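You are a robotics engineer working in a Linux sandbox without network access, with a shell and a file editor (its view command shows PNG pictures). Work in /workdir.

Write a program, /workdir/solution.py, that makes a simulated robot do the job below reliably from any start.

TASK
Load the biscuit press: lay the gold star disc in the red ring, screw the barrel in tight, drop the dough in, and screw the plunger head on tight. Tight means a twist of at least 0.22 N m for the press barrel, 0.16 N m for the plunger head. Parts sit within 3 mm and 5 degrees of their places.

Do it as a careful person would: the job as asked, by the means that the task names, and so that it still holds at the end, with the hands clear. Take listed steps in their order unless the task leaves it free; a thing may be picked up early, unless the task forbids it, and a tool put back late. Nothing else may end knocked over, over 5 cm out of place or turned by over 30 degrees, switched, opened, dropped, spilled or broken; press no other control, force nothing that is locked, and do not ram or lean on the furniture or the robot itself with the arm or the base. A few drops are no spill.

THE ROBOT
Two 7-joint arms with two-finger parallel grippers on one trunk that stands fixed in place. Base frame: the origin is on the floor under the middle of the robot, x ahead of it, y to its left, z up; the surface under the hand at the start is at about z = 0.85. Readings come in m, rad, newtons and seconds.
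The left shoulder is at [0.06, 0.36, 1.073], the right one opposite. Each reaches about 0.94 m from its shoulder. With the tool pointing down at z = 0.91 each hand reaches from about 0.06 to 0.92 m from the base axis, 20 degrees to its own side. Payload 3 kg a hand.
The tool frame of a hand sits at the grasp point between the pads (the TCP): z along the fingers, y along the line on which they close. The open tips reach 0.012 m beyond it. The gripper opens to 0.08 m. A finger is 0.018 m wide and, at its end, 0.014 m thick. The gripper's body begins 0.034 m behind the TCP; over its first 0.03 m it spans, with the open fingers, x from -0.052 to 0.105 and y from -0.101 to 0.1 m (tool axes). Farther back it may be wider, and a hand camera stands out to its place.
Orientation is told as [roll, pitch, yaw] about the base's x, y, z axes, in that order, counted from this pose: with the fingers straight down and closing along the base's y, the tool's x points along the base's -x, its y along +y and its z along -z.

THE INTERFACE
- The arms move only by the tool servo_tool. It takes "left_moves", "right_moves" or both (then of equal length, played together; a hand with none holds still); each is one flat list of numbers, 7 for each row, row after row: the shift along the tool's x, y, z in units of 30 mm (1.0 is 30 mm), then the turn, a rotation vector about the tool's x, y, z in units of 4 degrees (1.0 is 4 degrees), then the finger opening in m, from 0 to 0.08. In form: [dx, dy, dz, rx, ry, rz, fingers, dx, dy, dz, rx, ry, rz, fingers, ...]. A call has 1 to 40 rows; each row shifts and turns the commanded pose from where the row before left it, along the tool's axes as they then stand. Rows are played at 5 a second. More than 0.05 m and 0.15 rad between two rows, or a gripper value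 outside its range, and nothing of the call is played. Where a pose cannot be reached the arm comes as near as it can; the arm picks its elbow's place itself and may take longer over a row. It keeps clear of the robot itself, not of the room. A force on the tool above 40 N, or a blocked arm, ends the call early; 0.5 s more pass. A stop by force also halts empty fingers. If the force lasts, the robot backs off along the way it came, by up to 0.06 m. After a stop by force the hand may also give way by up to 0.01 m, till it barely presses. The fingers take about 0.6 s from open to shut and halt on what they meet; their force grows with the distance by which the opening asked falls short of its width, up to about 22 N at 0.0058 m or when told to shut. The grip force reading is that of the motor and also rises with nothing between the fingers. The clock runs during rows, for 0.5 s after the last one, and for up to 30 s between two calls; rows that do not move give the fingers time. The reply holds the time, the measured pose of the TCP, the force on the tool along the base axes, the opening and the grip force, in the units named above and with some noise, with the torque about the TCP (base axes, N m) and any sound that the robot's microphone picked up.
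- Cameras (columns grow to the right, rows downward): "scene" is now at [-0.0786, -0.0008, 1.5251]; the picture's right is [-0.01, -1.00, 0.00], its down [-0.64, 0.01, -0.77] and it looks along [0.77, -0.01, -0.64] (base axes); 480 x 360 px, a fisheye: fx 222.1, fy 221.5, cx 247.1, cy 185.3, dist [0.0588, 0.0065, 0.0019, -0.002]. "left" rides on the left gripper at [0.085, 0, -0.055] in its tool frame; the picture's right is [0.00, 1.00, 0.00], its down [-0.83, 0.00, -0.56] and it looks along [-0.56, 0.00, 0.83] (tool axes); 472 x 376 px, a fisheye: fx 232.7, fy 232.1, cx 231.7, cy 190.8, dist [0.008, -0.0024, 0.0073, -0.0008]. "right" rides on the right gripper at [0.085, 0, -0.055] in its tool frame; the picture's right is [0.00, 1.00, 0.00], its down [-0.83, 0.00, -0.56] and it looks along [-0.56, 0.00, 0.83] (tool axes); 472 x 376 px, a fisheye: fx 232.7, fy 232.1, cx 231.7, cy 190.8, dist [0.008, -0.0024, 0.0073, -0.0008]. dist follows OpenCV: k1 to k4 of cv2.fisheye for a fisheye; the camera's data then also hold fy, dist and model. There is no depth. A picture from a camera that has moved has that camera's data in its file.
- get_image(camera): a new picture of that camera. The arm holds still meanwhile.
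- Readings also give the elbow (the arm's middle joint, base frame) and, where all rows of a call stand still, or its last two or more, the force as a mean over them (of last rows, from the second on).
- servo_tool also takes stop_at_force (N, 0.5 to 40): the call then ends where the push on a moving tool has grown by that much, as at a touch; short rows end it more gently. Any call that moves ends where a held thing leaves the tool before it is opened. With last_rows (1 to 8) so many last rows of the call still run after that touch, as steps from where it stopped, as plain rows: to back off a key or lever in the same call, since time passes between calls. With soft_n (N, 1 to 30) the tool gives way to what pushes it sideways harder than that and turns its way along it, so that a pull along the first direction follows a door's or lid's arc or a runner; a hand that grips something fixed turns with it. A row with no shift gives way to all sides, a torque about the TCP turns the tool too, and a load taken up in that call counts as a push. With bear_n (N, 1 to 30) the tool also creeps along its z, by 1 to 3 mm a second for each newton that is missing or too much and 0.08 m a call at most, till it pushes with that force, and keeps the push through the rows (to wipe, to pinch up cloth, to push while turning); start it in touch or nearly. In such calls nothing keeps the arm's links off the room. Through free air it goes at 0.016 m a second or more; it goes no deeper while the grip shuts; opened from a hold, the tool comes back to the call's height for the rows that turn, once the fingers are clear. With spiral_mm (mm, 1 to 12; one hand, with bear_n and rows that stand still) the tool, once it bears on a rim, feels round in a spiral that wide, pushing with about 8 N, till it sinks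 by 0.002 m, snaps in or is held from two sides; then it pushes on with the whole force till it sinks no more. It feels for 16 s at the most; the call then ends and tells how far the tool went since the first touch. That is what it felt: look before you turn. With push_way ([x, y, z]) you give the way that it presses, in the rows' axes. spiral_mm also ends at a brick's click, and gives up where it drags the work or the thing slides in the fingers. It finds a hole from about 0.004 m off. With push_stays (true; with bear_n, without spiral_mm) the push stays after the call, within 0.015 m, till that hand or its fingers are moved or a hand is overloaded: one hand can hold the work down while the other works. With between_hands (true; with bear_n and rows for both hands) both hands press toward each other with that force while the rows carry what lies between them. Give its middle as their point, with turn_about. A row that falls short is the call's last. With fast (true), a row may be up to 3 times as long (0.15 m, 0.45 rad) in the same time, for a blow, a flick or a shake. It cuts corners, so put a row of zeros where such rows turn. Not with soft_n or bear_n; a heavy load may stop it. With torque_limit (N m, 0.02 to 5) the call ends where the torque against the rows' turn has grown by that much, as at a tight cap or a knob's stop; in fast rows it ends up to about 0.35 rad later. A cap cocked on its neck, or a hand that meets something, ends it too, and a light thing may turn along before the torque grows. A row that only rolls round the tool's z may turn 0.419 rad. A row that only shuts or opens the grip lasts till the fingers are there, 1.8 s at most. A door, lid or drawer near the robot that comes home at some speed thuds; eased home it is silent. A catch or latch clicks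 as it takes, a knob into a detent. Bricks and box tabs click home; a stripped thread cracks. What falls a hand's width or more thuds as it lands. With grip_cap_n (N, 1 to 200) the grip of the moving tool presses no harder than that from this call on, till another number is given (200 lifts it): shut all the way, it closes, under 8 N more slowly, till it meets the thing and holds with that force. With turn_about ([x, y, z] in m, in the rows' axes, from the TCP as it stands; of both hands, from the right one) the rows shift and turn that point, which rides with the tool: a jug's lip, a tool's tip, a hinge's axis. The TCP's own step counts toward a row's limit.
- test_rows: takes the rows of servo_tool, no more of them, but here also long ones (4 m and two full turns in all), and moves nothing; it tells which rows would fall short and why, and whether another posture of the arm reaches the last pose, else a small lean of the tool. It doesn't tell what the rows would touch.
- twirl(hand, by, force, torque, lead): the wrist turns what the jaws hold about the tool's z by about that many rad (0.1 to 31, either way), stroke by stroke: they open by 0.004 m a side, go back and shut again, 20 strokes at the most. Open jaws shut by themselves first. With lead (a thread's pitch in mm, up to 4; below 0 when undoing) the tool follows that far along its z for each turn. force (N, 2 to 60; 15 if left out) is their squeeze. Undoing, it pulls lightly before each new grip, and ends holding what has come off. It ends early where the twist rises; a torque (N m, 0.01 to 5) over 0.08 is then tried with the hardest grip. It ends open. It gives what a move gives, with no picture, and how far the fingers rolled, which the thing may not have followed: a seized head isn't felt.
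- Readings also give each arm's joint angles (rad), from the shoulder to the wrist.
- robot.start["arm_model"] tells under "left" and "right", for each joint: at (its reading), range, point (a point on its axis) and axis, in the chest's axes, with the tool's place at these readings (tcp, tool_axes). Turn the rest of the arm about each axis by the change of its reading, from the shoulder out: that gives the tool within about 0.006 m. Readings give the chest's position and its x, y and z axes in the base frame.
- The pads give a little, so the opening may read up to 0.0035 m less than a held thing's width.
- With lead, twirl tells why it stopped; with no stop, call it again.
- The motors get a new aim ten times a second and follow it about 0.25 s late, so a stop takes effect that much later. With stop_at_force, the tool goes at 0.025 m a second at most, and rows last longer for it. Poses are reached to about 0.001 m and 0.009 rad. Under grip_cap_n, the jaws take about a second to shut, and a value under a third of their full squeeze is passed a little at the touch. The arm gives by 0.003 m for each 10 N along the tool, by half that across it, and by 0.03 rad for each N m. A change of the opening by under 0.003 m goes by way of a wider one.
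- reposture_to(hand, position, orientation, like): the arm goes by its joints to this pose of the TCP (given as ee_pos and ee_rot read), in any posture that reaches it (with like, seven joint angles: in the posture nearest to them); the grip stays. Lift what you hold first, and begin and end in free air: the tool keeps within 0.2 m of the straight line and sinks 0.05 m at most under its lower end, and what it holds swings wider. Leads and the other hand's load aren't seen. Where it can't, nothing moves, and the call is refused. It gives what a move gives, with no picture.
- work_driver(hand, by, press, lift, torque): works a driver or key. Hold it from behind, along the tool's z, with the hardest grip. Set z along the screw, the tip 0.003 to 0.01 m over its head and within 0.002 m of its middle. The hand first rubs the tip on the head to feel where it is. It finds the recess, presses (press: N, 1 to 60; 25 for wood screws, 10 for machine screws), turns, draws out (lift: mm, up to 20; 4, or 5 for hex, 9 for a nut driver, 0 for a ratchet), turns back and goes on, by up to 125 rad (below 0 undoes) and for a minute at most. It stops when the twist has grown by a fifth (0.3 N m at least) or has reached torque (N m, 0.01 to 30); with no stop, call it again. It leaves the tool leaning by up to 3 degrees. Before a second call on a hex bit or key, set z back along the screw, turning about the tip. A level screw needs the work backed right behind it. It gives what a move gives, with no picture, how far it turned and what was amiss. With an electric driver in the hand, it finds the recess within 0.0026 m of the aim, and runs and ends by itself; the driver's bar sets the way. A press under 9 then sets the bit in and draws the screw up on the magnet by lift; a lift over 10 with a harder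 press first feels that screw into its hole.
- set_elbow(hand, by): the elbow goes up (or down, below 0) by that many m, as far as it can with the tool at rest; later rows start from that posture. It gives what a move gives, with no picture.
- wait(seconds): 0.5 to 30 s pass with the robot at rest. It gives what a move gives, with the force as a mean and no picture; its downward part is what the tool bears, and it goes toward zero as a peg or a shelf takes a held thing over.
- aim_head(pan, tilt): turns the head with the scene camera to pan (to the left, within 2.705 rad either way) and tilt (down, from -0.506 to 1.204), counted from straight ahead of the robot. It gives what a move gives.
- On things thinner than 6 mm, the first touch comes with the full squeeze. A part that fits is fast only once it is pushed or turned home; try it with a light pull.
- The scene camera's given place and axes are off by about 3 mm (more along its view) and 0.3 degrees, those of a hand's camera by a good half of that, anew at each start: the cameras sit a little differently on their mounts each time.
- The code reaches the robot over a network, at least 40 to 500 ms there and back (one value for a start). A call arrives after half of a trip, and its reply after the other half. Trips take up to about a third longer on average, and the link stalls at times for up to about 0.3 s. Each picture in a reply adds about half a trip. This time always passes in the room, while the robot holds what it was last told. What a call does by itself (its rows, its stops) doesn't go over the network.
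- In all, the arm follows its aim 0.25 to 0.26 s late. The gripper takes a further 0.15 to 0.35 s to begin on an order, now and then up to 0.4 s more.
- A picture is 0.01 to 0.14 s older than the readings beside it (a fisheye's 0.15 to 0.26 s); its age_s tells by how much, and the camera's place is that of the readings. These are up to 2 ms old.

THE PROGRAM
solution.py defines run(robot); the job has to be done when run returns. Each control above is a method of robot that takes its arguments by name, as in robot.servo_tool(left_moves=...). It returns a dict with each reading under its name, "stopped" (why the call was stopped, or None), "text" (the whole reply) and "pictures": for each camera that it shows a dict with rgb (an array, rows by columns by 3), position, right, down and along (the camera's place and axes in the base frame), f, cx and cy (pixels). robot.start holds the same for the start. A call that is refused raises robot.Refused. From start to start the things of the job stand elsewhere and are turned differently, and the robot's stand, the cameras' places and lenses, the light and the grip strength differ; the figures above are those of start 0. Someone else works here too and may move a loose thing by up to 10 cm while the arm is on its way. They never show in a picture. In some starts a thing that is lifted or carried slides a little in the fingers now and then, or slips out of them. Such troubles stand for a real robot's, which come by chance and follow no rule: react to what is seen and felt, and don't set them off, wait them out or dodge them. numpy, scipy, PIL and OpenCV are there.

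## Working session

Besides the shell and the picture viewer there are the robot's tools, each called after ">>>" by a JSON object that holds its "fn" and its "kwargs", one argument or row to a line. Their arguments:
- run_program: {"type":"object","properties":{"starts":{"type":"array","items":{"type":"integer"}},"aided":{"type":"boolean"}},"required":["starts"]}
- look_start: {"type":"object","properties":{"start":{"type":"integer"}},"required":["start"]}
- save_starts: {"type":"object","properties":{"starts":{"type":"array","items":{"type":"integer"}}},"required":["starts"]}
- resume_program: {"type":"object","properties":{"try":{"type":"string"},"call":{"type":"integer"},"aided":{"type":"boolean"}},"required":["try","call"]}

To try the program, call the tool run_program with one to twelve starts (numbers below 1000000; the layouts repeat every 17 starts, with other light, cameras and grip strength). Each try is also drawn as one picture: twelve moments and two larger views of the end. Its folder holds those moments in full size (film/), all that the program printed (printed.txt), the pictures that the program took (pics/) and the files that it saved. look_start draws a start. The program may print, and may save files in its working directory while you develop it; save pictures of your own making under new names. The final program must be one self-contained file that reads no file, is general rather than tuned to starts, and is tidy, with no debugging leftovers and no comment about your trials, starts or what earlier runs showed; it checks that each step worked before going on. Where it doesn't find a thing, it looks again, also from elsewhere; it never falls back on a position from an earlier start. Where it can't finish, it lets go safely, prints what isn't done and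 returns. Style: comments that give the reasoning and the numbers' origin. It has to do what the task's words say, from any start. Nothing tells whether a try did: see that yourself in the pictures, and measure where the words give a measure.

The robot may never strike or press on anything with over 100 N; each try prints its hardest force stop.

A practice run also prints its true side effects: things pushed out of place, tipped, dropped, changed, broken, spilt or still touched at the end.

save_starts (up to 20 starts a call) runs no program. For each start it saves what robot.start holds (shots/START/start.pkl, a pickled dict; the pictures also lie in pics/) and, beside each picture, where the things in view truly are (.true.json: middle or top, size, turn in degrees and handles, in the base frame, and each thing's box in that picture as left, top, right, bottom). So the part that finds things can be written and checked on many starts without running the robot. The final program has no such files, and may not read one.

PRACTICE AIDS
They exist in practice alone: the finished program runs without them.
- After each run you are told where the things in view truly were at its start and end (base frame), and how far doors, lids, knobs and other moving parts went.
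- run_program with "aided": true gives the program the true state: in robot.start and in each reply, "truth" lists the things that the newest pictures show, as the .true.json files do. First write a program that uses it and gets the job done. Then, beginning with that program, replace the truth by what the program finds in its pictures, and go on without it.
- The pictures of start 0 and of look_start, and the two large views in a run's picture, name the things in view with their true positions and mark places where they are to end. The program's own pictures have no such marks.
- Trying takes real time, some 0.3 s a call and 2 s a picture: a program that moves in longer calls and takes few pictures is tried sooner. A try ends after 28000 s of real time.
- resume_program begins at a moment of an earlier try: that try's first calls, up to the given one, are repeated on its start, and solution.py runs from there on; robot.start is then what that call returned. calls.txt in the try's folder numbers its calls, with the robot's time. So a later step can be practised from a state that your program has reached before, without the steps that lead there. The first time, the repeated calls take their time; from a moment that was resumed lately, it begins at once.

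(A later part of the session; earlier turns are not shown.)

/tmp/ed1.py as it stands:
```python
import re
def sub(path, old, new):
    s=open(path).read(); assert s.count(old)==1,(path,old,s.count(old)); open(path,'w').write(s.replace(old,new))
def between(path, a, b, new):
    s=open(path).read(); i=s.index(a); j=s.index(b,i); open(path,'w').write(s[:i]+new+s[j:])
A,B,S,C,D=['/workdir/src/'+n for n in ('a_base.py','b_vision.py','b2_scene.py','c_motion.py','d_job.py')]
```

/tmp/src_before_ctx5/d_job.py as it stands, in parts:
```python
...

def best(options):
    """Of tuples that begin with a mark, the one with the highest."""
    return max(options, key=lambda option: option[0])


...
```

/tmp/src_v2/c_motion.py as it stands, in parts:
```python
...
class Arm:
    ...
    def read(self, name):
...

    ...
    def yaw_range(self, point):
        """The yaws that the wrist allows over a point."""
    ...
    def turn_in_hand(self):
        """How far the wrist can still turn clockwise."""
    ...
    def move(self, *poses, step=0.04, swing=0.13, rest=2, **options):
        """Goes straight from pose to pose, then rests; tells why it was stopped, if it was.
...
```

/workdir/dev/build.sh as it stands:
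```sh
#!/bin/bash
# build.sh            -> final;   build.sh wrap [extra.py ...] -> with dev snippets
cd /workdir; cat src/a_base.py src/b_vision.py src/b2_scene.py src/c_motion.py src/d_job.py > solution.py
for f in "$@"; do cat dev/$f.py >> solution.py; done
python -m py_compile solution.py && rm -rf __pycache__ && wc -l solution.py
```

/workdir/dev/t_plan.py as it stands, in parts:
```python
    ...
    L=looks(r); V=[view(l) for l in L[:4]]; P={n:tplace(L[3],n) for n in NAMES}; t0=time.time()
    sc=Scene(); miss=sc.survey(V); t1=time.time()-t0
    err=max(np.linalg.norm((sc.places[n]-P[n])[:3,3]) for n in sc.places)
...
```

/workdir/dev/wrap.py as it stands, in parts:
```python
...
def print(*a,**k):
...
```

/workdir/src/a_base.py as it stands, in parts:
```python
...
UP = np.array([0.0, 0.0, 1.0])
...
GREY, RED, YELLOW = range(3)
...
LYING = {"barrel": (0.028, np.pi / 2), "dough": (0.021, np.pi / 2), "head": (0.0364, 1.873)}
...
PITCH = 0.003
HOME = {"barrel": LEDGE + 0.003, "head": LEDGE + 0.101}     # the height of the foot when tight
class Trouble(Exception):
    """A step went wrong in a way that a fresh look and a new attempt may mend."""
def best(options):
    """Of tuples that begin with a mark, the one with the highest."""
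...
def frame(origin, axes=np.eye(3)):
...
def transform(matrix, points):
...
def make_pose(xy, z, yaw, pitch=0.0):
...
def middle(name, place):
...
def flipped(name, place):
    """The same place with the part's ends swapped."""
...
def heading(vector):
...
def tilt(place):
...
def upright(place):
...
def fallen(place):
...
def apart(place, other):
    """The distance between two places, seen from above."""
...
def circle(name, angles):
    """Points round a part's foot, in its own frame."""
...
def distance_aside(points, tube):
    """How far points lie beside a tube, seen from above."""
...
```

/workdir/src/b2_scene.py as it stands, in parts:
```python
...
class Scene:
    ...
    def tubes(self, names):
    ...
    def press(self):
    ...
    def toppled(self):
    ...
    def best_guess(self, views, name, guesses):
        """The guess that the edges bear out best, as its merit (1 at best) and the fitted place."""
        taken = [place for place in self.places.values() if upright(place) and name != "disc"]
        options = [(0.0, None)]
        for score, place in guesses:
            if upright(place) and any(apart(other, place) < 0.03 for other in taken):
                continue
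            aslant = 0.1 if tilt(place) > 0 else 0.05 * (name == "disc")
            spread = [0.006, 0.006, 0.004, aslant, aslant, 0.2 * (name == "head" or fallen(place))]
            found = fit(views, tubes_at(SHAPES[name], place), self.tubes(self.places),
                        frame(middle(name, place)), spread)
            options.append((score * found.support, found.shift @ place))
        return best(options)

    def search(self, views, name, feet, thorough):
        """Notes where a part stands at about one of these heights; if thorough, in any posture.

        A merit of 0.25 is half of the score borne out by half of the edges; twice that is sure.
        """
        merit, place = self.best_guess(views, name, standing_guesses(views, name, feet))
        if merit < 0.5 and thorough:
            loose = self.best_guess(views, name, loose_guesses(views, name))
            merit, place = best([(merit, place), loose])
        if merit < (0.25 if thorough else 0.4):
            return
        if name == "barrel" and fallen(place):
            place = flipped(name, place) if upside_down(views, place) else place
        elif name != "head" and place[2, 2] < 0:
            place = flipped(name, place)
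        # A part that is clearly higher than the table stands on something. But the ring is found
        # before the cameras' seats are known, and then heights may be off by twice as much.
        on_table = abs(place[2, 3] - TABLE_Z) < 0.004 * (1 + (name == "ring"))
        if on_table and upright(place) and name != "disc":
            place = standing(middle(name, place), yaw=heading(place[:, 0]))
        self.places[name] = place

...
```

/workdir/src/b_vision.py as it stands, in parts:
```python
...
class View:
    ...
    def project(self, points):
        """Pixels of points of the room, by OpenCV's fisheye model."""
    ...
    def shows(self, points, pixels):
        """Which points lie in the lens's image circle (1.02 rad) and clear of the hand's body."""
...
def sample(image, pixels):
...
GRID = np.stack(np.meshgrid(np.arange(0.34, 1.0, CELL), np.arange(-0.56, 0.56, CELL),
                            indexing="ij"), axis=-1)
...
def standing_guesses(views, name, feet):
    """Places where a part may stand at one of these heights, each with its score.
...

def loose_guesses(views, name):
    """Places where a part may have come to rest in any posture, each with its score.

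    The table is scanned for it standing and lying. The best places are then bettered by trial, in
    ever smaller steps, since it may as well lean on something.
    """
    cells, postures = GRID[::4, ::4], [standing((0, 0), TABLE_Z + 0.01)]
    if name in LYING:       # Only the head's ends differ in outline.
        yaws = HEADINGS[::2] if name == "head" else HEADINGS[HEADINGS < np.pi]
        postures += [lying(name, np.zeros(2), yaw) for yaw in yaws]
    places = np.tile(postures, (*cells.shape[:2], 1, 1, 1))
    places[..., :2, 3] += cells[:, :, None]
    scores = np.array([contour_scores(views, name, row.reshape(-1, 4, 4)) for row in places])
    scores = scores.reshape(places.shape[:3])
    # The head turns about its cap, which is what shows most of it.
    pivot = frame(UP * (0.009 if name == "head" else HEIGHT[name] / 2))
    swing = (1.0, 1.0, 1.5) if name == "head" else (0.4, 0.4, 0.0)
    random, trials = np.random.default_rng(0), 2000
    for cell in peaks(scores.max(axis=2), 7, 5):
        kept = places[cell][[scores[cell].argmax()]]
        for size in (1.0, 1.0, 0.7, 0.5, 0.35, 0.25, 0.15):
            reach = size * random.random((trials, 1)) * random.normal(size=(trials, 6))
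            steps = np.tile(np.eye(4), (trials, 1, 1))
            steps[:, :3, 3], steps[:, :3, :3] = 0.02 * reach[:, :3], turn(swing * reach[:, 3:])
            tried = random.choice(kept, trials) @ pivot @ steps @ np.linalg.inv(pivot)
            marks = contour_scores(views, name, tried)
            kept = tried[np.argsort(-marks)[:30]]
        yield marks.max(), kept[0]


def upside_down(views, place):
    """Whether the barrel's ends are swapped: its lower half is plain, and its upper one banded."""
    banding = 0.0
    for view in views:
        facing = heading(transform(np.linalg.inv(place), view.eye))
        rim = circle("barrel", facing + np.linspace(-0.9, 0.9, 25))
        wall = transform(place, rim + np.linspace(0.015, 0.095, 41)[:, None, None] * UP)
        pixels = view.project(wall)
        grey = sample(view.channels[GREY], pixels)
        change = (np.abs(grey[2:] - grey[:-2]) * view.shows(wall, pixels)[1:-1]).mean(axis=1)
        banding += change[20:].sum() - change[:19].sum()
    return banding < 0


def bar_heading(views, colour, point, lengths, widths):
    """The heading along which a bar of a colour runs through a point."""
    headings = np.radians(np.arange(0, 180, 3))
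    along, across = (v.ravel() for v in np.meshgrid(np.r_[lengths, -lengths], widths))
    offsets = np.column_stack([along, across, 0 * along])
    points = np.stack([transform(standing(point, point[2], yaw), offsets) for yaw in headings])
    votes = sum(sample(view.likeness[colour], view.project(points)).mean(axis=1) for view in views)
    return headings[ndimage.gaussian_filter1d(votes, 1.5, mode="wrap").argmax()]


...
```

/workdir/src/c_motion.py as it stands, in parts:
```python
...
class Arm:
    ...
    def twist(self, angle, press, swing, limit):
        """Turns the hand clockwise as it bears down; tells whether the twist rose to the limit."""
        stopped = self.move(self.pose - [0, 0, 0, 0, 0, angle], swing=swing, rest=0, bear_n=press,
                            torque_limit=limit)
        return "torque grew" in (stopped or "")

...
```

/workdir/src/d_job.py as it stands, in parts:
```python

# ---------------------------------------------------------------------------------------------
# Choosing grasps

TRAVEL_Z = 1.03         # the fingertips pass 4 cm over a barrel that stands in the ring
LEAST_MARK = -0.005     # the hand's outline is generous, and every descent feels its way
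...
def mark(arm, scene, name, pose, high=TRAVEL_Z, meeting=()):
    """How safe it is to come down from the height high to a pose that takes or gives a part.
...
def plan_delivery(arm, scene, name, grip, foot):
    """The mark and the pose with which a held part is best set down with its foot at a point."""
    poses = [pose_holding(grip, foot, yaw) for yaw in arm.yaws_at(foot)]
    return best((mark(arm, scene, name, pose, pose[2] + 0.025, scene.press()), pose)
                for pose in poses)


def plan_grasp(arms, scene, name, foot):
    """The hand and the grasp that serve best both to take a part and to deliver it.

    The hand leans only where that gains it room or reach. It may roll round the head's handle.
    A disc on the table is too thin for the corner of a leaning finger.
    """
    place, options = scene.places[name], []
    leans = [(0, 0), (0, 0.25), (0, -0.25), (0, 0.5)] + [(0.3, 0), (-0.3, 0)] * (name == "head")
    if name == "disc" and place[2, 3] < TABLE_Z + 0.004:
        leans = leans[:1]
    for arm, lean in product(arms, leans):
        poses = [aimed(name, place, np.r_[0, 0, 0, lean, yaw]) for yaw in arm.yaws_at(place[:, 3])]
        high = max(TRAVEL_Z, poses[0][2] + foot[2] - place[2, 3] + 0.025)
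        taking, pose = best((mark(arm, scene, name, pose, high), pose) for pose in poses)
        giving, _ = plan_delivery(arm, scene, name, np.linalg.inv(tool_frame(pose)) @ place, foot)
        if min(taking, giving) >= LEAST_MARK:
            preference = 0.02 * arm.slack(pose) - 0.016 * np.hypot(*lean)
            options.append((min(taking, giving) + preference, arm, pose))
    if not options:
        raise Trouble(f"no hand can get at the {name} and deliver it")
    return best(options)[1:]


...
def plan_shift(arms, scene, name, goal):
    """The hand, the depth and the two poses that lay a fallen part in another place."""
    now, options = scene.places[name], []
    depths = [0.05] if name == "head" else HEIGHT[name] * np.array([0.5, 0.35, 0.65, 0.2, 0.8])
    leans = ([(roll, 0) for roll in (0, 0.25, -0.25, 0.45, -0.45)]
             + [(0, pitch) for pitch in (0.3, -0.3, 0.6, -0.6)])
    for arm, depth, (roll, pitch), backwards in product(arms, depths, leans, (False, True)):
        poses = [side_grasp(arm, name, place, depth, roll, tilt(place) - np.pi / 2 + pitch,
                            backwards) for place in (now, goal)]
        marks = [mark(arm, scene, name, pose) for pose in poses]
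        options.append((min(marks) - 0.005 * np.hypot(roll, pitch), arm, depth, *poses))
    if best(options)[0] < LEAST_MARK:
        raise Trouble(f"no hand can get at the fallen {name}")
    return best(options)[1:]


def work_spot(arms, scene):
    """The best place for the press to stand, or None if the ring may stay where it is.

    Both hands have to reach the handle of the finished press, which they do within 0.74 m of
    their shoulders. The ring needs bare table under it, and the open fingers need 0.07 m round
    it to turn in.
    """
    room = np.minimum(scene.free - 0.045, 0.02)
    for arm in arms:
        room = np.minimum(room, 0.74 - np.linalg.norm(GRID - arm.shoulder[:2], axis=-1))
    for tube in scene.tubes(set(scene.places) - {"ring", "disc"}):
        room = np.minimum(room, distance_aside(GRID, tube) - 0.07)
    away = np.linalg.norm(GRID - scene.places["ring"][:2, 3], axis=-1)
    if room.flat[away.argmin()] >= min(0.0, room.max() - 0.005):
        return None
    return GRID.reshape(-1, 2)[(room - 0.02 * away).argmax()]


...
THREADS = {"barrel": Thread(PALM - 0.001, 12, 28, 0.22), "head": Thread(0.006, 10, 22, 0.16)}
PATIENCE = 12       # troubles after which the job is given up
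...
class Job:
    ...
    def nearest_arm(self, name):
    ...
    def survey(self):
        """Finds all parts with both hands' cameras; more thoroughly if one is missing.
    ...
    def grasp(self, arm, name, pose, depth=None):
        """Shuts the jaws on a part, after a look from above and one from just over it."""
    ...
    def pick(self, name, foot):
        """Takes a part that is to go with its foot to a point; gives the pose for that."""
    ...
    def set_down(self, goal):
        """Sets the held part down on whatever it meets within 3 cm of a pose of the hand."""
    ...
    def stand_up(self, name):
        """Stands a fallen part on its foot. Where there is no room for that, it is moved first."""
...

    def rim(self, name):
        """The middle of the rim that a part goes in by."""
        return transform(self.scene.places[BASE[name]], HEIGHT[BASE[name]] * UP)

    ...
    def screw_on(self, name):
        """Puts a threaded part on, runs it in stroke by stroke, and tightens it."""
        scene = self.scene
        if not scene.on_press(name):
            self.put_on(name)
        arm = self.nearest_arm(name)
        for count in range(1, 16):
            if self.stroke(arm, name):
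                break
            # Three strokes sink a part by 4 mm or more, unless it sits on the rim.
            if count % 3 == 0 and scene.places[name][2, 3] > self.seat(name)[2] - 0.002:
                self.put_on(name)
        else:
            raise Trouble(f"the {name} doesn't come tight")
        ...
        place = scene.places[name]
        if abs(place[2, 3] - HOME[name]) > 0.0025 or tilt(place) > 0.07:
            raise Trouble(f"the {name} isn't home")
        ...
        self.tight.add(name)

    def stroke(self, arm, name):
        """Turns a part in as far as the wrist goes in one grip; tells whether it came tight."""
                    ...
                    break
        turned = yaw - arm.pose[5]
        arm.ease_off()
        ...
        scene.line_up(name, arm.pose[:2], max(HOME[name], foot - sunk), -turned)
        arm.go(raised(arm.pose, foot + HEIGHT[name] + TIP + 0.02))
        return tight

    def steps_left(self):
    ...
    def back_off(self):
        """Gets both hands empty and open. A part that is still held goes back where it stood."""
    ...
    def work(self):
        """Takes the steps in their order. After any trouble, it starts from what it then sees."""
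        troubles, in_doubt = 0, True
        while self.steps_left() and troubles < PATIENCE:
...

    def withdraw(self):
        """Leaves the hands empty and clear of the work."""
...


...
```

View /tmp/m.png

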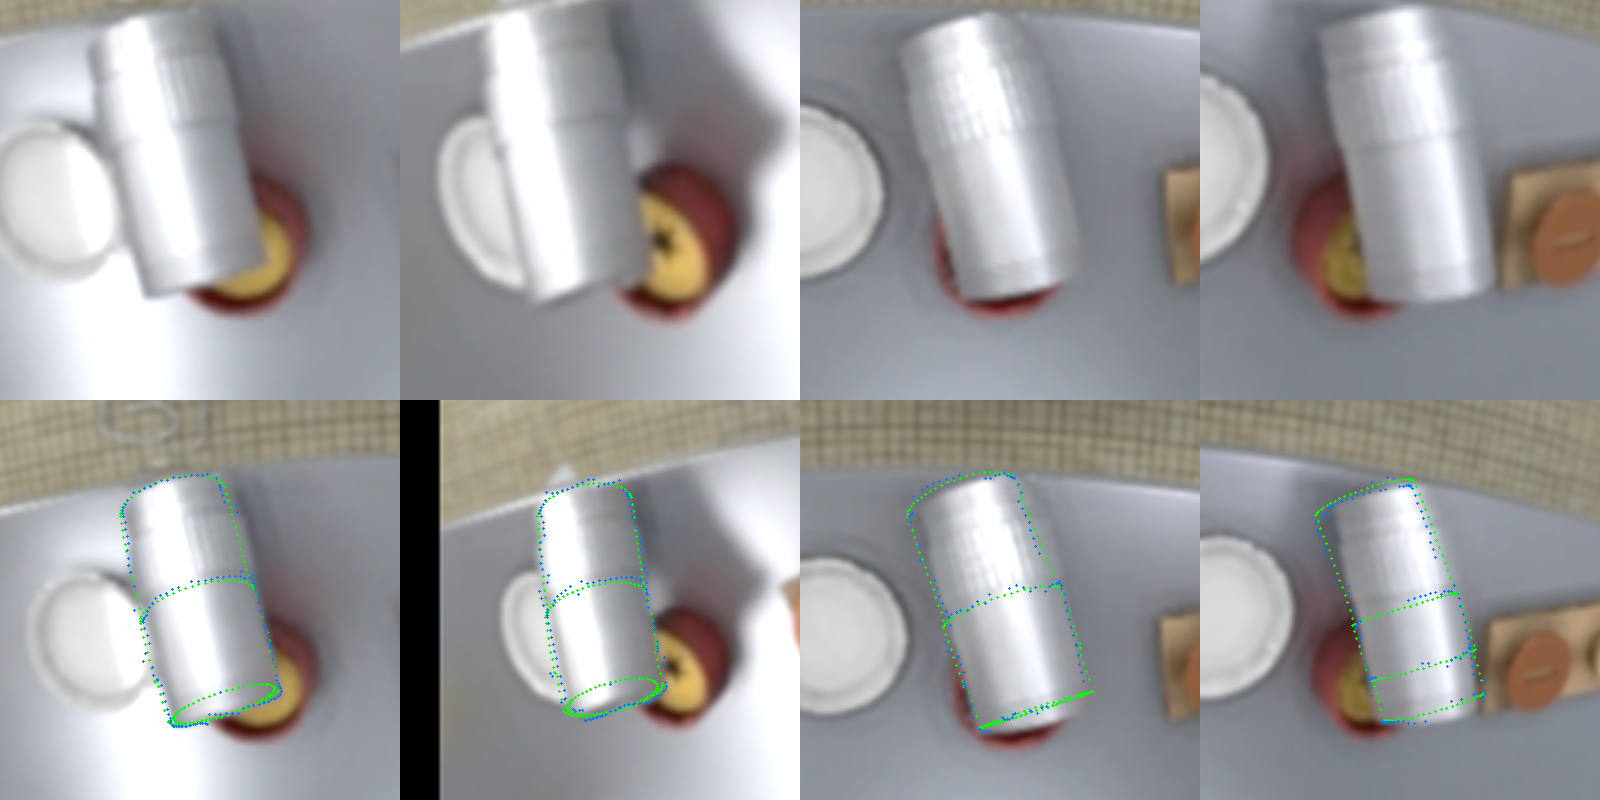

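```bash
cd /workdir; cat > /tmp/ed4.py <<'EOF'
exec(open('/tmp/ed1.py').read())
s=open(B).read(); i=s.index('def upside_down'); j=s.index('def bar_heading'); s=s[:i]+s[j:]; open(B,'w').write(s)
sub(B,'def loose_guesses(','''def ends_swapped(views, name, place):
    """Whether a place has a part's foot where its top should be.

    The barrel's lower half is plain and its upper one banded. Other tubes go either way up.
    """
    if name != "barrel":
        return name != "head" and place[2, 2] < 0
    banding = 0.0
    for view in views:
        facing = heading(transform(np.linalg.inv(place), view.eye))
        rim = circle(name, facing + np.linspace(-0.9, 0.9, 25))
        wall = transform(place, rim + np.linspace(0.015, 0.095, 41)[:, None, None] * UP)
        pixels = view.project(wall)
        grey = sample(view.channels[GREY], pixels)
        change = (np.abs(grey[2:] - grey[:-2]) * view.shows(wall, pixels)[1:-1]).mean(axis=1)
        banding += change[20:].sum() - change[:19].sum()
    return banding < 0


def loose_guesses(''')
sub(B,'''        yield marks.max(), kept[0]
''','''        yield marks.max(), flipped(name, kept[0]) if ends_swapped(views, name, kept[0]) else kept[0]
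''')
sub(S,'if upright(place) and any(apart','if not fallen(place) and any(apart')
between(S,'        A merit of 0.25 is half','        # A part that is clearly higher','''        A part in plain sight has a merit of 0.4 or more. Other things reach about half of that,
        and less as a barrel, whose mirroring wall keeps all of its merits low.
        """
        merit, place = self.best_guess(views, name, standing_guesses(views, name, feet))
        if merit < 0.4:
            if not thorough:
                return
            loose = self.best_guess(views, name, loose_guesses(views, name))
            merit, place = best([(merit, place), loose])
        if merit < (0.2 if name == "barrel" else 0.25):
            return
''')
EOF
python /tmp/ed4.py && dev/build.sh && cd dev && (python t_cases.py 0 21,19,34 > /tmp/c0.txt 2>&1 ; python t_any.py 0 barrel 51 >> /tmp/c0.txt; python t_any.py 0 barrel 55 >> /tmp/c0.txt ) & cd /workdir/dev; sleep 3; sed -i 's/sc.survey(V)/sc.survey(V,False)/' t_plan.py; python t_plan.py 0 16; wait; cat /tmp/c0.txt
```

```text
1606 solution.py
t3 [] err 3.3 9s 3s None disc l  | barrel r  | dough r  | head l [ 0.   -0.25] ['head 0.79', 'barrel 0.55', 'ring 0.72', 'disc 0.97', 'dough 0.73']
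t4 [] err 3.9 8s 5s [0.54 0.04] ring r  | disc l  | barrel l  | dough r [ 0.   -0.25] | head r  ['head 0.63', 'barrel 0.62', 'ring 0.59', 'disc 0.98', 'dough 0.70']
t5 [] err 5.4 10s 4s None disc l  | barrel r  | dough l  | head r  ['head 0.82', 'barrel 0.60', 'ring 0.73', 'disc 0.95', 'dough 0.86']
t6 [] err 3.2 13s 6s None disc l  | barrel r  | dough r  | head r  ['head 0.73', 'barrel 0.47', 'ring 0.73', 'disc 0.97', 'dough 0.80']
t7 [] err 4.1 14s 8s [ 0.64 -0.09] ring r [0.   0.25] | disc l  | barrel l  | dough l [0.  0.5] | head r  ['head 0.80', 'barrel 0.59', 'ring 0.77', 'disc 0.92', 'dough 0.76']
t8 [] err 1.3 12s 7s [ 0.5  -0.17] ring r  | disc l  | barrel l  | dough l  | head r  ['head 0.59', 'barrel 0.50', 'ring 0.69', 'disc 0.85', 'dough 0.55']
10 [] err 1.7 13s 7s None disc l  | barrel r  | dough l  | head r  ['head 0.76', 'barrel 0.67', 'ring 0.81', 'disc 0.98', 'dough 0.83']
11 [] err 2.8 13s 7s [ 0.54 -0.2 ] ring r  | disc l  | barrel l  | dough l  | head r  ['head 0.61', 'barrel 0.41', 'ring 0.60', 'disc 0.88', 'dough 0.62']
12 [] err 1.6 11s 5s None disc l  | barrel r  | dough l  | head r  ['head 0.78', 'barrel 0.61', 'ring 0.85', 'disc 0.99', 'dough 0.79']
13 [] err 4.9 15s 7s [ 0.55 -0.16] ring r  | disc l  | barrel l  | dough r  | head l  ['head 0.76', 'barrel 0.53', 'ring 0.74', 'disc 0.98', 'dough 0.76']
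14 [] err 4.0 12s 7s [0.58 0.16] ring r  | disc l  | barrel l  | dough r [ 0.   -0.25] | head r  ['head 0.60', 'barrel 0.51', 'ring 0.66', 'disc 0.83', 'dough 0.56']
15 [] err 1.9 10s 7s [0.6  0.13] ring l  | disc l  | barrel l  | dough r  | head r  ['head 0.77', 'barrel 0.67', 'ring 0.80', 'disc 0.97', 'dough 0.77']
16 [] err 6.8 12s 6s [ 0.59 -0.15] ring l  | disc l  | barrel l  | dough l  | head r [0.3 0. ] ['head 0.64', 'barrel 0.48', 'ring 0.63', 'disc 0.65', 'dough 0.69']
19 [] err 2.1 13s 6s None disc l  | barrel r  | dough r  | head r [ 0.   -0.25] ['head 0.60', 'barrel 0.55', 'ring 0.78', 'disc 0.94', 'dough 0.72']
t2 [] err 2.3 14s 5s None disc l  | barrel r  | dough r  | head r [ 0.   -0.25] ['head 0.64', 'barrel 0.64', 'ring 0.80', 'disc 0.97', 'dough 0.76']
t9 [] err 3.4 13s 5s None disc l  | barrel r  | dough r  | head r  ['head 0.64', 'barrel 0.75', 'ring 0.69', 'disc 0.91', 'dough 0.68']
start34 4 0 8s ['barrel']  [] he 0.74 ba 0.00 ri 0.83 di 0.95 do 0.77
start34 4 1 29s []  ['barrel 2mm 90/90'] he 0.74 ba 0.00 ba~ 0.52 ri 0.83 di 0.95 do 0.77
119 4 0 12s ['barrel']  ['disc 3mm 0/0'] he 0.81 ba 0.00 ri 0.91 di 0.94 do 0.77
119 4 1 48s []  ['barrel 3mm 91/90', 'disc 3mm 0/0'] he 0.81 ba 0.00 ba~ 0.44 ri 0.91 di 0.94 do 0.77
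121 4 0 12s ['ring', 'disc', 'barrel']  [] he 0.70 ba 0.00 ri 0.00 di 0.00 do 0.76
121 4 1 60s ['disc']  ['barrel 5mm 128/110', 'ring 2mm 55/0'] he 0.70 ba 0.00 ba~ 0.21 ri 0.00 ri~ 0.35 di 0.00 di~ 0.24 do 0.76
start51 barrel 90 10 72s [2mm 91] 0.56*0.50=0.28 | [0.9  0.26 0.87]0.48*0.25=0.12 | [0.91 0.3  0.87]0.49*0.29=0.14 | [ 0.98 -0.    0.87]0.46*0.26=0.12 | [ 0.87 -0.04  0.88]0.41*0.21=0.09
start55 barrel 90 10 63s [ 0.98 -0.06  0.88]0.44*0.25=0.11 | [ 0.9  -0.07  0.88]0.44*0.18=0.08 | [ 0.95 -0.04  0.9 ]0.47*0.15=0.07 | [ 0.97 -0.12  0.89]0.42*0.28=0.12 | [0.85 0.19 0.9 ]0.40*0.19=0.07
```

```bash
cd /workdir; for r in 038_start50 038_start51 038_start58 038_start59 035_start105 037_start121 037_start119; do echo $r $(tail -1 runs/$r/calls.txt | cut -c1-80); done; sed -n 98,104p runs/037_start121/calls.txt | cut -c1-100; cat runs/037_start121/printed.txt; dev/build.sh wrap
```

```text
038_start50 76 159.8 s servo_tool
038_start51 88 192.8 s servo_tool
038_start58 77 178.0 s servo_tool
038_start59 92 194.6 s reposture_to
035_start105 437 1121.5 s reposture_to
037_start121 353 1158.0 s servo_tool
037_start119 283 831.8 s reposture_to
98 218.6 s get_image
99 220.4 s servo_tool
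100 222.8 s servo_tool
101 222.8 s get_image
102 225.1 s servo_tool
103 225.1 s get_image
104 227.5 s servo_tool
Done: lay the star disc in the ring.
Looking again, because the barrel isn't where it was.
Looking again, because the ring and the disc and the barrel can't be found.
Looking again, because the ring and the disc and the barrel can't be found.
Looking again, because the ring and the disc and the barrel can't be found.
Looking again, because the ring and the disc and the barrel can't be found.
Looking again, because the ring and the disc and the barrel can't be found.
Looking again, because the ring and the disc and the barrel can't be found.
Looking again, because the ring and the disc and the barrel can't be found.
Looking again, because the ring and the disc and the barrel can't be found.
Looking again, because the ring and the disc and the barrel can't be found.
Looking again, because the ring and the disc and the barrel can't be found.
Looking again, because the ring and the disc and the barrel can't be found.
Not done: lay the star disc in the ring.
Not done: screw the barrel in tight.
Not done: drop the dough in.
Not done: screw the plunger head on tight.
1675 solution.py
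```

>>> {"fn": "resume_program", "kwargs": {
  "try": "037_start121",
  "call": 102,
  "aided": true
}}

```text
start 121: the program ran to its end; ended at 664 s after 214 calls; force stops 0; side effects: none; picture: runs/039_start121/film.png
truly, at the start (base frame, m): press foot ring middle [0.644, -0.033, 0.863], turned -2.0 degrees; star disc middle [0.61, 0.159, 0.873], turned -76.0 degrees; chilled dough log middle [0.684, -0.371, 0.885], turned -58.0 degrees; press barrel middle [0.715, -0.122, 0.905], turned 127.0 degrees; plunger head middle [0.813, -0.298, 0.902], turned -112.0 degrees; flower disc middle [0.592, 0.229, 0.873], turned -76.0 degrees; ribbon disc middle [0.627, 0.089, 0.873], turned -76.0 degrees; disc stand middle [0.61, 0.159, 0.861], turned -76.0 degrees; dough dish middle [0.618, -0.135, 0.857], turned -90.0 degrees
truly, at the end (base frame, m): press foot ring middle [0.662, -0.029, 0.863], turned -102.0 degrees; chilled dough log middle [0.659, -0.027, 0.9], turned -34.0 degrees; press barrel middle [0.662, -0.029, 0.92], turned 26.0 degrees; plunger head middle [0.662, -0.029, 1.016], turned -164.0 degrees; flower disc middle [0.592, 0.229, 0.873], turned -76.0 degrees; disc stand middle [0.61, 0.159, 0.861], turned -76.0 degrees; dough dish middle [0.618, -0.135, 0.857], turned -90.0 degrees
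Done: screw the barrel in tight.
Done: drop the dough in.
Done: screw the plunger head on tight.
```

>>> {"fn": "resume_program", "kwargs": {
  "try": "038_start50",
  "call": 76,
  "aided": true
}}

```text
start 50: the program ran to its end; ended at 888 s after 316 calls; force stops 0; side effects: none; picture: runs/040_start50/film.png
truly, at the start (base frame, m): press foot ring middle [0.758, 0.043, 0.863], turned 5.0 degrees; star disc middle [0.662, 0.267, 0.873], turned -87.0 degrees; chilled dough log middle [0.569, 0.205, 0.885], turned -27.0 degrees; press barrel middle [0.618, 0.1, 0.905], turned -52.0 degrees; plunger head middle [0.779, -0.127, 0.902], turned -61.0 degrees; flower disc middle [0.658, 0.339, 0.873], turned -87.0 degrees; disc stand middle [0.662, 0.267, 0.861], turned -87.0 degrees; ribbon disc middle [0.666, 0.195, 0.873], turned -87.0 degrees; dough dish middle [0.618, -0.035, 0.857], turned -90.0 degrees; pastry brush middle [0.92, -0.35, 0.855], turned -78.0 degrees; tapered steel bowl middle [0.96, -0.03, 0.88], turned -90.0 degrees; drying cloth middle [0.952, 0.238, 0.851]
truly, at the end (base frame, m): press foot ring middle [0.616, -0.136, 0.863], turned 18.0 degrees; press barrel middle [0.616, -0.136, 0.92], turned -147.0 degrees; plunger head middle [0.616, -0.136, 1.016], turned -95.0 degrees; flower disc middle [0.658, 0.339, 0.873], turned -87.0 degrees; disc stand middle [0.662, 0.267, 0.861], turned -87.0 degrees; ribbon disc middle [0.666, 0.195, 0.873], turned -87.0 degrees
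Done: lay the star disc in the ring.
Done: screw the barrel in tight.
Done: drop the dough in.
Done: screw the plunger head on tight.
```

>>> {"fn": "resume_program", "kwargs": {
  "try": "038_start58",
  "call": 77,
  "aided": true
}}

```text
start 58: the program ran to its end; ended at 1401 s after 342 calls; force stops 0; side effects: none; picture: runs/041_start58/film.png
truly, at the start (base frame, m): press foot ring middle [0.791, -0.072, 0.863], turned -15.0 degrees; star disc middle [0.668, 0.306, 0.873], turned -78.0 degrees; chilled dough log middle [0.842, 0.08, 0.885], turned 139.0 degrees; press barrel middle [0.711, 0.13, 0.905], turned 12.0 degrees; plunger head middle [0.723, -0.179, 0.902], turned -123.0 degrees; flower disc middle [0.653, 0.377, 0.873], turned -78.0 degrees; ribbon disc middle [0.683, 0.236, 0.873], turned -78.0 degrees; disc stand middle [0.668, 0.306, 0.861], turned -78.0 degrees; dough dish middle [0.668, 0.015, 0.857], turned -90.0 degrees
truly, at the end (base frame, m): press foot ring middle [0.791, -0.072, 0.863], turned -15.0 degrees; star disc middle [0.668, 0.306, 0.873], turned -78.0 degrees; chilled dough log middle [0.694, -0.175, 0.885], turned 92.0 degrees; press barrel middle [0.711, 0.13, 0.905], turned 12.0 degrees; plunger head middle [0.722, 0.015, 0.873], turned -109.0 degrees; flower disc middle [0.653, 0.377, 0.873], turned -78.0 degrees; disc stand middle [0.668, 0.306, 0.861], turned -78.0 degrees; ribbon disc middle [0.683, 0.236, 0.873], turned -78.0 degrees
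Looking again, because no hand can get at the fallen head.
Looking again, because no hand can get at the fallen head.
Looking again, because no hand can get at the fallen head.
Looking again, because no hand can get at the fallen head.
Looking again, because no hand can get at the fallen head.
Looking again, because no hand can get at the fallen head.
Looking again, because no hand can get at the fallen head.
Looking again, because no hand can get at the fallen head.
Looking again, because no hand can get at the fallen head.
Looking again, because no hand can get at the fallen head.
Looking again, because no hand can get at the fallen head.
Looking again, because no hand can get at the fallen head.
Not done: lay the star disc in the ring.
Not done: screw the barrel in tight.
Not done: drop the dough in.
Not done: screw the plunger head on tight.
```

```bash
cd /workdir; cat > /tmp/ed5.py <<'EOF'
exec(open('/tmp/ed1.py').read())
sub(A,'''def best(options):''','''class HemmedIn(Trouble):
    """No grasp of a part has room for the hand."""

    def __init__(self, part):
        super().__init__(f"no hand can get at the {part}")
        self.part = part


def best(options):''')
sub(D,'raise Trouble(f"no hand can get at the {name} and deliver it")','raise HemmedIn(name)')
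sub(D,'raise Trouble(f"no hand can get at the fallen {name}")','raise HemmedIn(name)')
sub(D,'''    return best((mark(arm, scene, name, pose, pose[2] + 0.025, scene.press()), pose)
                for pose in poses)
''','''    under = [part for part in scene.press() if apart(scene.places[part], frame(foot)) < 0.015]
    return best((mark(arm, scene, name, pose, pose[2] + 0.025, under), pose) for pose in poses)
''')
between(D,'def work_spot(','''

# ---------------------------------------------------------------------------------------------
# The job''','''def distances_from(point):
    return np.linalg.norm(GRID - point[:2], axis=-1)


def standing_room(arms, scene, names):
    """For each cell, the room that parts which stand together would have to spare there.

    Both hands have to reach the handle of the finished press, which they do within 0.74 m of
    their shoulders. The ring needs bare table under it, and the open fingers need 0.07 m round
    it to turn in.
    """
    limits = [np.minimum(scene.free - 0.045, 0.02)]
    limits += [0.74 - distances_from(arm.shoulder) for arm in arms]
    limits += [distance_aside(GRID, tube) - 0.07
               for tube in scene.tubes(set(scene.places) - {"disc", *names})]
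    return np.where(scene.free > 0.035, np.min(limits, axis=0), -1.0)


def best_spot(room, place):
    """The cell with most room; among equals, the nearest to a place."""
    return GRID.reshape(-1, 2)[(room - 0.02 * distances_from(place[:, 3])).argmax()]


def work_spot(arms, scene):
    """The best spot for the press, or None if the ring may stay where it is."""
    room, ring = standing_room(arms, scene, ["ring"]), scene.places["ring"]
    if room.flat[distances_from(ring[:, 3]).argmin()] >= min(0.0, room.max() - 0.005):
        return None
    return best_spot(room, ring)
''')
sub(D,'''    def rim(self, name):''','''    def make_room(self, name):
        """Moves the tall part that stands nearest to a hemmed-in one out of the way.

        It has to be 0.16 m off, or the palm might touch it. The barrel takes the ring along.
        """
        scene, point = self.scene, middle(name, self.scene.places[name])
        gaps = {other: apart(place, frame(point)) for other, place in scene.places.items()
                if other in LYING and other != name and upright(place)}
        other = min(gaps, key=gaps.get, default=None)
        if other is not None and gaps[other] < 0.16:
            place = scene.places[other]
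            room = standing_room(self.arms, scene, scene.press() if other in scene.press() else [other])
            spot = best_spot(np.minimum(room, distances_from(point) - 0.16), place)
            self.set_down(self.pick(other, np.r_[spot, place[2, 3]]))
            self.survey()

    def rim(self, name):''')
sub(D,'''            room = standing_room(self.arms, scene, scene.press() if other in scene.press() else [other])
''','''            moved = scene.press() if other in scene.press() else [other]
            room = standing_room(self.arms, scene, moved)
''')
between(D,'        troubles, in_doubt = 0, True','    def withdraw','''        troubles, in_doubt, hemmed_in = 0, True, None
        while self.steps_left() and troubles < PATIENCE:
            try:
                if in_doubt:
                    self.back_off()
                    self.survey()
                    in_doubt = False
                elif hemmed_in in self.scene.places:
                    self.make_room(hemmed_in)
                    hemmed_in = None
                elif self.scene.toppled():
                    self.stand_up(self.scene.toppled()[0])
                else:
                    words, step = self.steps_left()[0]
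                    step()
                    print(f"Done: {words}.")
            except self.mishaps as trouble:
                print(f"Looking again, because {trouble}.")
                troubles, in_doubt = troubles + 1, True
                hemmed_in = trouble.part if isinstance(trouble, HemmedIn) else None

''')
EOF
python /tmp/ed5.py && dev/build.sh wrap; grep -n "rim = transform(held.grip" -B3 -A6 src/d_job.py; grep -v "^.\{11\}      |" runs/039_start121/log.txt | cut -c1-230 | head -90
```

```text
1716 solution.py
398-    def carry(self, goal):
399-        """Carries the held part, as low as is safe, till the hand is above a pose."""
400-        held, start = self.held, self.held.arm.pose
401:        rim = transform(held.grip, circle(held.name, HEADINGS[::4]))
402-        points = np.vstack([hand_points(held.width), rim])
403-        z = max(passing_height(start, goal, points, self.scene.tubes_except([held.name])),
404-                goal[2] + 0.02)
405-        held.arm.go(raised(start, max(z, start[2])), raised(goal, z), step=0.025, swing=0.1)
406-
407-    def let_go(self):
  1  226.9 parked right [-0.14  -0.532  0.031  2.344  0.012  1.328 -0.117] [ 0.4495 -0.4008  1.1686 -0.003  -0.002   0.    ]
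  6  234.5 parked left [ 0.098 -0.536 -0.161  2.337 -0.086  1.332 -0.021] [ 0.4516  0.3996  1.17    0.     -0.003  -0.    ]
 10  239.6    guess head standing_guesses 0.73
 10  239.6    guess barrel standing_guesses 0.61
 10  239.6    guess dough standing_guesses 0.76
 10  239.6 survey False [] {'disc'} head [ 0.812 -0.3    0.85 ] err [-1.2 -2.4  0.5] tilt 0.0/0; barrel [ 0.639 -0.035  0.875] err [-1.6 -1.6  0.7] tilt 0.0/0; ring [ 0.639 -0.035  0.85 ] err [-1.6 -1.6  0.5] tilt 0.0/0; dough [ 0
 12  252.5 follow grasp barrel True sup 0.93 sight 0.65 err [1.5 0.1 1.9] tilt 0.3/0
 15  259.5 feel_down False [ 0.6427 -0.0332  0.9537] foot None
 16  261.2    before stroke rel b-r 135 h-b 114
 17  268.8 twist 4.89 12 {'swing': 0.14, 'limit': 0.12} False [ 0.6444 -0.0313  0.9517] q7 1.52 F [ 1.6  3.2 10.9] T 0.02
 23  282.4 follow grasp barrel True sup 0.93 sight 0.65 err [1.8 0.6 1.8] tilt 0.3/0
 26  289.3 feel_down False [ 0.6457 -0.0325  0.9516] foot None
 27  291.0    before stroke rel b-r 221 h-b 33
 28  298.7 twist 4.94 12 {'swing': 0.14, 'limit': 0.12} False [ 0.648  -0.0304  0.9498] q7 1.532 F [ 2.2  2.6 11.3] T 0.01
 35  312.7 follow grasp barrel True sup 0.93 sight 0.66 err [1.5 1.  2.4] tilt 0.3/0
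 38  319.6 feel_down False [ 0.6498 -0.0342  0.948 ] foot None
 40  322.2    before stroke rel b-r 313 h-b 316
 41  329.9 twist 4.97 12 {'swing': 0.14, 'limit': 0.12} False [ 0.6502 -0.0316  0.946 ] q7 1.52 F [ 2.7  3.4 10.2] T 0.03
 48  344.1 follow grasp barrel True sup 0.92 sight 0.66 err [1.9 0.3 2.1] tilt 0.3/0
 51  351.0 feel_down False [ 0.6508 -0.0336  0.9461] foot None
 52  352.7    before stroke rel b-r 39 h-b 241
 53  360.5 twist 5.01 12 {'swing': 0.14, 'limit': 0.12} False [ 0.6517 -0.0342  0.9438] q7 1.525 F [-0.2 -1.9 11.8] T 0.13
 60  374.6 follow grasp barrel True sup 0.93 sight 0.66 err [1.8 0.7 1.9] tilt 0.4/0
 63  381.4 feel_down False [ 0.6523 -0.0349  0.945 ] foot None
 64  383.0    before stroke rel b-r 132 h-b 169
 65  384.4 twist 1.83 12 {'swing': 0.14, 'limit': 0.12} True [ 0.6534 -0.0343  0.9446] q7 -3.0 F [-1.7  0.6  1.2] T -0.03
 71  390.4 follow grasp barrel True sup 0.93 sight 0.66 err [1.2 0.8 1.6] tilt 0.3/0
 74  397.1 feel_down False [ 0.6535 -0.0343  0.9437] foot None
 75  398.8    before stroke rel b-r 130 h-b 184
 79  403.0 twist 4.23 28 {'swing': 0.07, 'limit': 0.29700000000000004} True [ 0.6563 -0.0319  0.9437] q7 -3.089 F [-0.2  0.7  0.9] T -0.01
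 83  407.4 twist 0.40 28 {'swing': 0.07, 'limit': 0.29700000000000004} True [ 0.6596 -0.0305  0.9427] q7 -2.934 F [-1.  -0.7  0.6] T 0.01
 87  411.6 twist 0.40 28 {'swing': 0.07, 'limit': 0.29700000000000004} True [ 0.6621 -0.0273  0.9424] q7 -2.801 F [-0.1  0.3  0.9] T 0.01
 91  415.4 follow screw_on barrel True sup 0.93 sight 0.68 err [ 1.8 -0.3  1.7] tilt 0.3/0
 91  415.4 SCREWED barrel rel b-r 129 h-b 206
 91  415.4 >>> Done: screw the barrel in tight.
 98  434.8 calibrate right sup 0.96 sight 0.62 err [ 0.5 -1.   0.5] tilt 0.0/0 [ 0.5 -0.5  3.6]
100  441.5 follow grasp dough True sup 0.84 sight 1.00 err [-1.  -0.2  0. ] tilt 0.0/0
103  445.0 follow grasp dough True sup 0.82 sight 1.00 err [-0.5 -0.   0. ] tilt 0.0/0
104  448.6 feel_down False [ 0.6834 -0.3693  0.9037] foot None
107  452.4 TOOK dough right [ 0.6826 -0.371   0.9039  0.002   0.     -0.249 ] w 0.0416 F 38.5 q [ 0.326  0.457 -0.367  1.929  0.225  0.796  0.086]
107  452.4 PICKED dough sup 0.82 sight 1.00 err [-0.5 -0.   0. ] tilt 0.0/0 [-0.9  0.1 53.9]
109  457.4 held dough sup 1.00 sight 0.55 err [ 0.1  0.4 -0.9] tilt 1.0/0 foot in tool [-1.6 -0.4 54.5]
109  457.4 follow put_on ring+barrel True sup 0.65 sight 0.56 err [-0.  -1.1  0. ] tilt 0.0/0
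111  459.1 held dough sup 1.00 sight 0.55 err [ 0.1  0.3 -0.8] tilt 0.4/1 foot in tool [-1.5 -0.1 54.2]
111  459.1 follow put_on ring+barrel True sup 0.55 sight 0.54 err [-0.7 -0.8  0. ] tilt 0.0/0
116  466.8 feel_down False [ 0.6593 -0.0289  0.9908] foot ('dough', array([ 0.6593, -0.0282,  0.9366]), 0.9369)
118  469.3 let go
120  473.5 follow dough_is_in ring+barrel True sup 0.81 sight 0.39 err [ 0.8 -0.6  0. ] tilt 0.0/0
120  473.5 star covered True 0.54436815
120  473.5 >>> Done: drop the dough in.
122  477.6 follow grasp head True sup 0.79 sight 0.93 err [0.5 0.  0.5] tilt 0.0/0
125  481.4 follow grasp head True sup 0.88 sight 0.96 err [ 0.2 -0.8  0.5] tilt 0.0/0
126  484.8 feel_down False [ 0.8134 -0.2988  0.9481] foot None
127  486.2 TOOK head right [ 0.8133 -0.2988  0.9482  0.003  -0.253   1.18  ] w 0.0129 F 37.8 q [ 0.113  0.728 -0.108  1.342  0.363  1.    -1.33 ]
127  486.2 PICKED head sup 0.88 sight 0.96 err [ 0.2 -0.8 -0.5] tilt 0.0/0 [24.6 -0.1 95.1]
129  491.0 held head sup 1.00 sight 0.75 err [ 0.5  0.2 -1.5] tilt 0.2/0 foot in tool [23.9  0.  97. ]
129  491.0 follow put_on ring+barrel True sup 0.83 sight 0.38 err [2.6 0.8 0. ] tilt 0.0/0
131  492.6 held head sup 1.00 sight 0.75 err [ 0.5  0.3 -2.4] tilt 0.3/0 foot in tool [23.9 -0.3 97.2]
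131  492.6 follow put_on ring+barrel True sup 0.89 sight 0.35 err [2.6 0.6 0. ] tilt 0.0/0
133  495.5    STOP stopped in row 4 (right hand): the force on the tool changed by as much as was asked; the commanded pose now lies on the row's line, as far along as t
133  495.5 feel_down True [ 0.6605 -0.0288  1.0703] foot ('head', array([ 0.6617, -0.028 ,  0.9702]), 0.9721)
135  498.0 let go
137  504.2 follow grasp head True sup 0.94 sight 0.92 err [-0.4 -1.3 -3.7] tilt 0.1/0
140  509.8 feel_down False [ 0.6586 -0.0301  1.0665] foot None
142  512.0    before stroke rel b-r 129 h-b 164
143  519.5 twist 4.85 10 {'swing': 0.14, 'limit': 0.12} False [ 0.6607 -0.03    1.0651] q7 1.651 F [ 2.7 -0.9 10. ] T -0.03
148  529.6 follow grasp head True sup 0.91 sight 0.92 err [-0.5 -0.6 -2.9] tilt 0.6/0
150  534.3 feel_down False [ 0.6596 -0.0298  1.0657] foot None
151  535.3    before stroke rel b-r 128 h-b 251
152  540.5 twist 3.17 10 {'swing': 0.14, 'limit': 0.12} False [ 0.6603 -0.0304  1.0639] q7 1.705 F [ 0.7 -0.1  9.2] T 0.01
157  550.8 follow grasp head True sup 0.92 sight 0.92 err [ 0.1 -0.2 -3.2] tilt 0.5/0
160  556.6 feel_down False [ 0.6598 -0.0301  1.0649] foot None
161  557.6    before stroke rel b-r 128 h-b 70
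162  562.3 twist 2.76 10 {'swing': 0.14, 'limit': 0.12} False [ 0.6602 -0.0304  1.0633] q7 1.332 F [ 1.  -1.2  8.1] T -0.01
167  572.2 follow grasp head True sup 0.89 sight 0.91 err [-0.4 -0.8 -3.5] tilt 0.3/0
170  578.0 feel_down False [ 0.6586 -0.0309  1.0613] foot None
171  579.2    before stroke rel b-r 128 h-b 274
175  590.5 twist 2.71 22 {'swing': 0.07, 'limit': 0.21600000000000003} False [ 0.6602 -0.0312  1.0598] q7 0.911 F [ 1.5  0.4 22.5] T -0.01
180  600.4 follow grasp head True sup 0.90 sight 0.91 err [-1.1 -0.4 -2.8] tilt 0.4/0
182  605.3 feel_down False [ 0.6585 -0.0316  1.0615] foot None
183  606.5    before stroke rel b-r 128 h-b 119
188  619.5 twist 3.13 22 {'swing': 0.07, 'limit': 0.21600000000000003} False [ 0.6599 -0.0312  1.0592] q7 0.895 F [ 0.2 -0.2 22.7] T -0.02
193  629.5 follow grasp head True sup 0.89 sight 0.91 err [-0.6 -0.9 -3.4] tilt 0.4/0
195  634.4 feel_down False [ 0.6584 -0.0323  1.0609] foot None
196  635.6    before stroke rel b-r 128 h-b 301
200  646.2 twist 3.13 22 {'swing': 0.07, 'limit': 0.21600000000000003} True [ 0.6602 -0.0309  1.0591] q7 -0.021 F [-0.8  0.7  0.3] T -0.02
204  650.3 twist 0.40 22 {'swing': 0.07, 'limit': 0.21600000000000003} True [ 0.661  -0.0303  1.0588] q7 0.087 F [ 0.  -1.4  0.8] T 0.04
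208  654.4 twist 0.40 22 {'swing': 0.07, 'limit': 0.21600000000000003} True [ 0.6621 -0.0294  1.0585] q7 0.215 F [-0.6 -0.8  1.2] T 0.04
212  658.3 follow screw_on head True sup 0.94 sight 0.92 err [ 0.5 -0.7 -2.9] tilt 0.3/0
212  658.3 SCREWED head rel b-r 128 h-b 170
```

```bash
cd /workdir; cat > /tmp/ed6.py <<'EOF'
exec(open('/tmp/ed1.py').read())
between(D,'        arm = self.nearest_arm(name)\n        for count','            # Three strokes sink','''        arm, twist = self.nearest_arm(name), 0.0
        for count in range(1, 16):
            twist = self.stroke(arm, name, snug=twist > 0)
            if twist > THREADS[name].asked:
                break
''')
sub(D,'if abs(place[2, 3] - HOME[name]) > 0.0025 or tilt(place) > 0.07:','if place[2, 3] > HOME[name] + 0.003 or tilt(place) > 0.07:')
between(D,'    def stroke(','        turned = yaw','''    def stroke(self, arm, name, snug):
        """Turns a part in as far as the wrist goes in one grip; gives the twist that it held.

        It is tightened once it looks all but home, or 2 mm sooner if it already feels snug.
        """
        scene, thread = self.scene, THREADS[name]
        # The head's handle has its say in the yaw, by up to a quarter turn either way.
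        yaw = arm.yaw_range(scene.places[name][:, 3])[1] - np.pi / 2 * (name == "head")
        self.grasp(arm, name, make_pose((0, 0), 0, yaw), thread.depth)
        yaw, foot = arm.pose[5], scene.places[name][2, 3]
        if foot > HOME[name] + 0.0018 + 0.002 * snug:
            # Briskly, but not into the last millimetre: a ring that slips fast judders.
            angle = min(arm.turn_in_hand(), 2 * np.pi * (foot - HOME[name] - 0.001) / PITCH)
            twist = arm.twist(angle, thread.light, swing=0.14, limit=0.12)
        else:
            # One stop by twist could come from a jolt, so three in a row are asked for.
            for angle in (arm.turn_in_hand() - 0.8, 0.4, 0.4):
                # The press comes on by steps, as the pads may slide down till the palm bears.
                for press in range(thread.firm - 12, thread.firm + 1, 6):
                    arm.move(rest=2, bear_n=press)
                twist = arm.twist(angle, thread.firm, swing=0.07, limit=1.35 * thread.asked)
                if not twist:
                    break
''')
sub(D,'''TIP + 0.02))
        return tight''','''TIP + 0.02))
        return twist''')
sub(C,'''"""Turns the hand clockwise as it bears down; tells whether the twist rose to the limit."""''','''"""Turns the hand clockwise as it bears down; gives the limit if the twist rose to it."""''')
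sub(C,'return "torque grew" in (stopped or "")','return limit if "torque grew" in (stopped or "") else 0.0')
EOF
python /tmp/ed6.py && dev/build.sh wrap; ls runs/037_start121/pics | sed -n 20,45p | tr '\n' ' '; sed -n 92,130p runs/037_start121/calls.txt | tr '\n' ';'; grep -h "held\|feel_down True\|screw_on" runs/040_start50/log.txt | cut -c1-150
```

```text
1720 solution.py
021_left.png 027_right.json 027_right.png 029_right.json 029_right.png 032_right.json 032_right.png 038_left.json 038_left.png 040_left.json 040_left.png 045_right.json 045_right.png 047_right.json 047_right.png 051_left.json 051_left.png 054_left.json 054_left.png 058_left.json 058_left.png 061_left.json 061_left.png 063_left.json 063_left.png 068_left.json 92 211.4 s servo_tool;93 213.8 s servo_tool;94 213.8 s get_image;95 216.1 s servo_tool;96 216.1 s get_image;97 218.6 s servo_tool;98 218.6 s get_image;99 220.4 s servo_tool;100 222.8 s servo_tool;101 222.8 s get_image;102 225.1 s servo_tool;103 225.1 s get_image;104 227.5 s servo_tool;105 227.6 s get_image;106 259.4 s servo_tool;107 262.2 s servo_tool;108 262.3 s get_image;109 264.3 s servo_tool;110 264.3 s get_image;111 266.4 s servo_tool;112 269.1 s servo_tool;113 269.2 s get_image;114 271.2 s servo_tool;115 271.3 s get_image;116 300.3 s servo_tool;117 302.7 s servo_tool;118 302.7 s get_image;119 305.0 s servo_tool;120 305.1 s get_image;121 307.5 s servo_tool;122 307.6 s get_image;123 309.4 s servo_tool;124 311.8 s servo_tool;125 311.8 s get_image;126 314.1 s servo_tool;127 314.2 s get_image;128 316.4 s servo_tool;129 316.5 s get_image;130 348.3 s servo_tool; 42  282.4 feel_down True [ 0.5911 -0.1465  0.8794] foot ('ring', array([ 0.5911, -0.1459,  0.8501]), 0.8501)
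 90  419.7 held disc sup 1.00 sight 0.75 err [-0.2 -0.2  1.3] tilt 1.0/1 foot in tool [-1.1  0.1  5.4]
 92  422.9 held disc sup 1.00 sight 0.75 err [0.4 0.6 0.8] tilt 0.9/1 foot in tool [-1.3  0.4  5. ]
112  453.4 held barrel sup 0.89 sight 0.49 err [-0.2 -0.   0.6] tilt 0.3/0 foot in tool [ 0.5  0.8 86.7]
114  456.6 held barrel sup 0.88 sight 0.49 err [0.1 0.6 0.2] tilt 0.1/0 foot in tool [ 0.7  0.7 86.8]
118  461.9 feel_down True [ 0.5919 -0.1452  0.9614] foot ('barrel', array([ 0.5918, -0.1443,  0.8746]), 0.874)
193  633.1 follow screw_on barrel True sup 0.94 sight 0.67 err [ 0.8 -0.4  0.6] tilt 0.4/0
206  660.8 held dough sup 0.98 sight 0.60 err [-1.   1.4  2.8] tilt 3.2/0 foot in tool [-0.1  0.1 51.2]
208  662.9 held dough sup 0.96 sight 0.59 err [-1.1  1.4  2.3] tilt 0.8/3 foot in tool [-0.1  0.3 51.1]
225  695.3 held head sup 0.98 sight 0.77 err [ 0.3 -0.1 -0.3] tilt 4.7/5 foot in tool [ -7.6 -23.5  94.4]
227  697.5 held head sup 0.96 sight 0.76 err [ 0.2 -0.3  0.5] tilt 0.3/1 foot in tool [ -7.8 -23.9  94.6]
232  704.3 feel_down True [ 0.6077 -0.1446  1.07  ] foot ('head', array([ 0.6068, -0.1438,  0.9721]), 0.9702)
315  884.1 follow screw_on head True sup 0.93 sight 0.92 err [ 0.3  0.1 -0.7] tilt 0.2/0
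```

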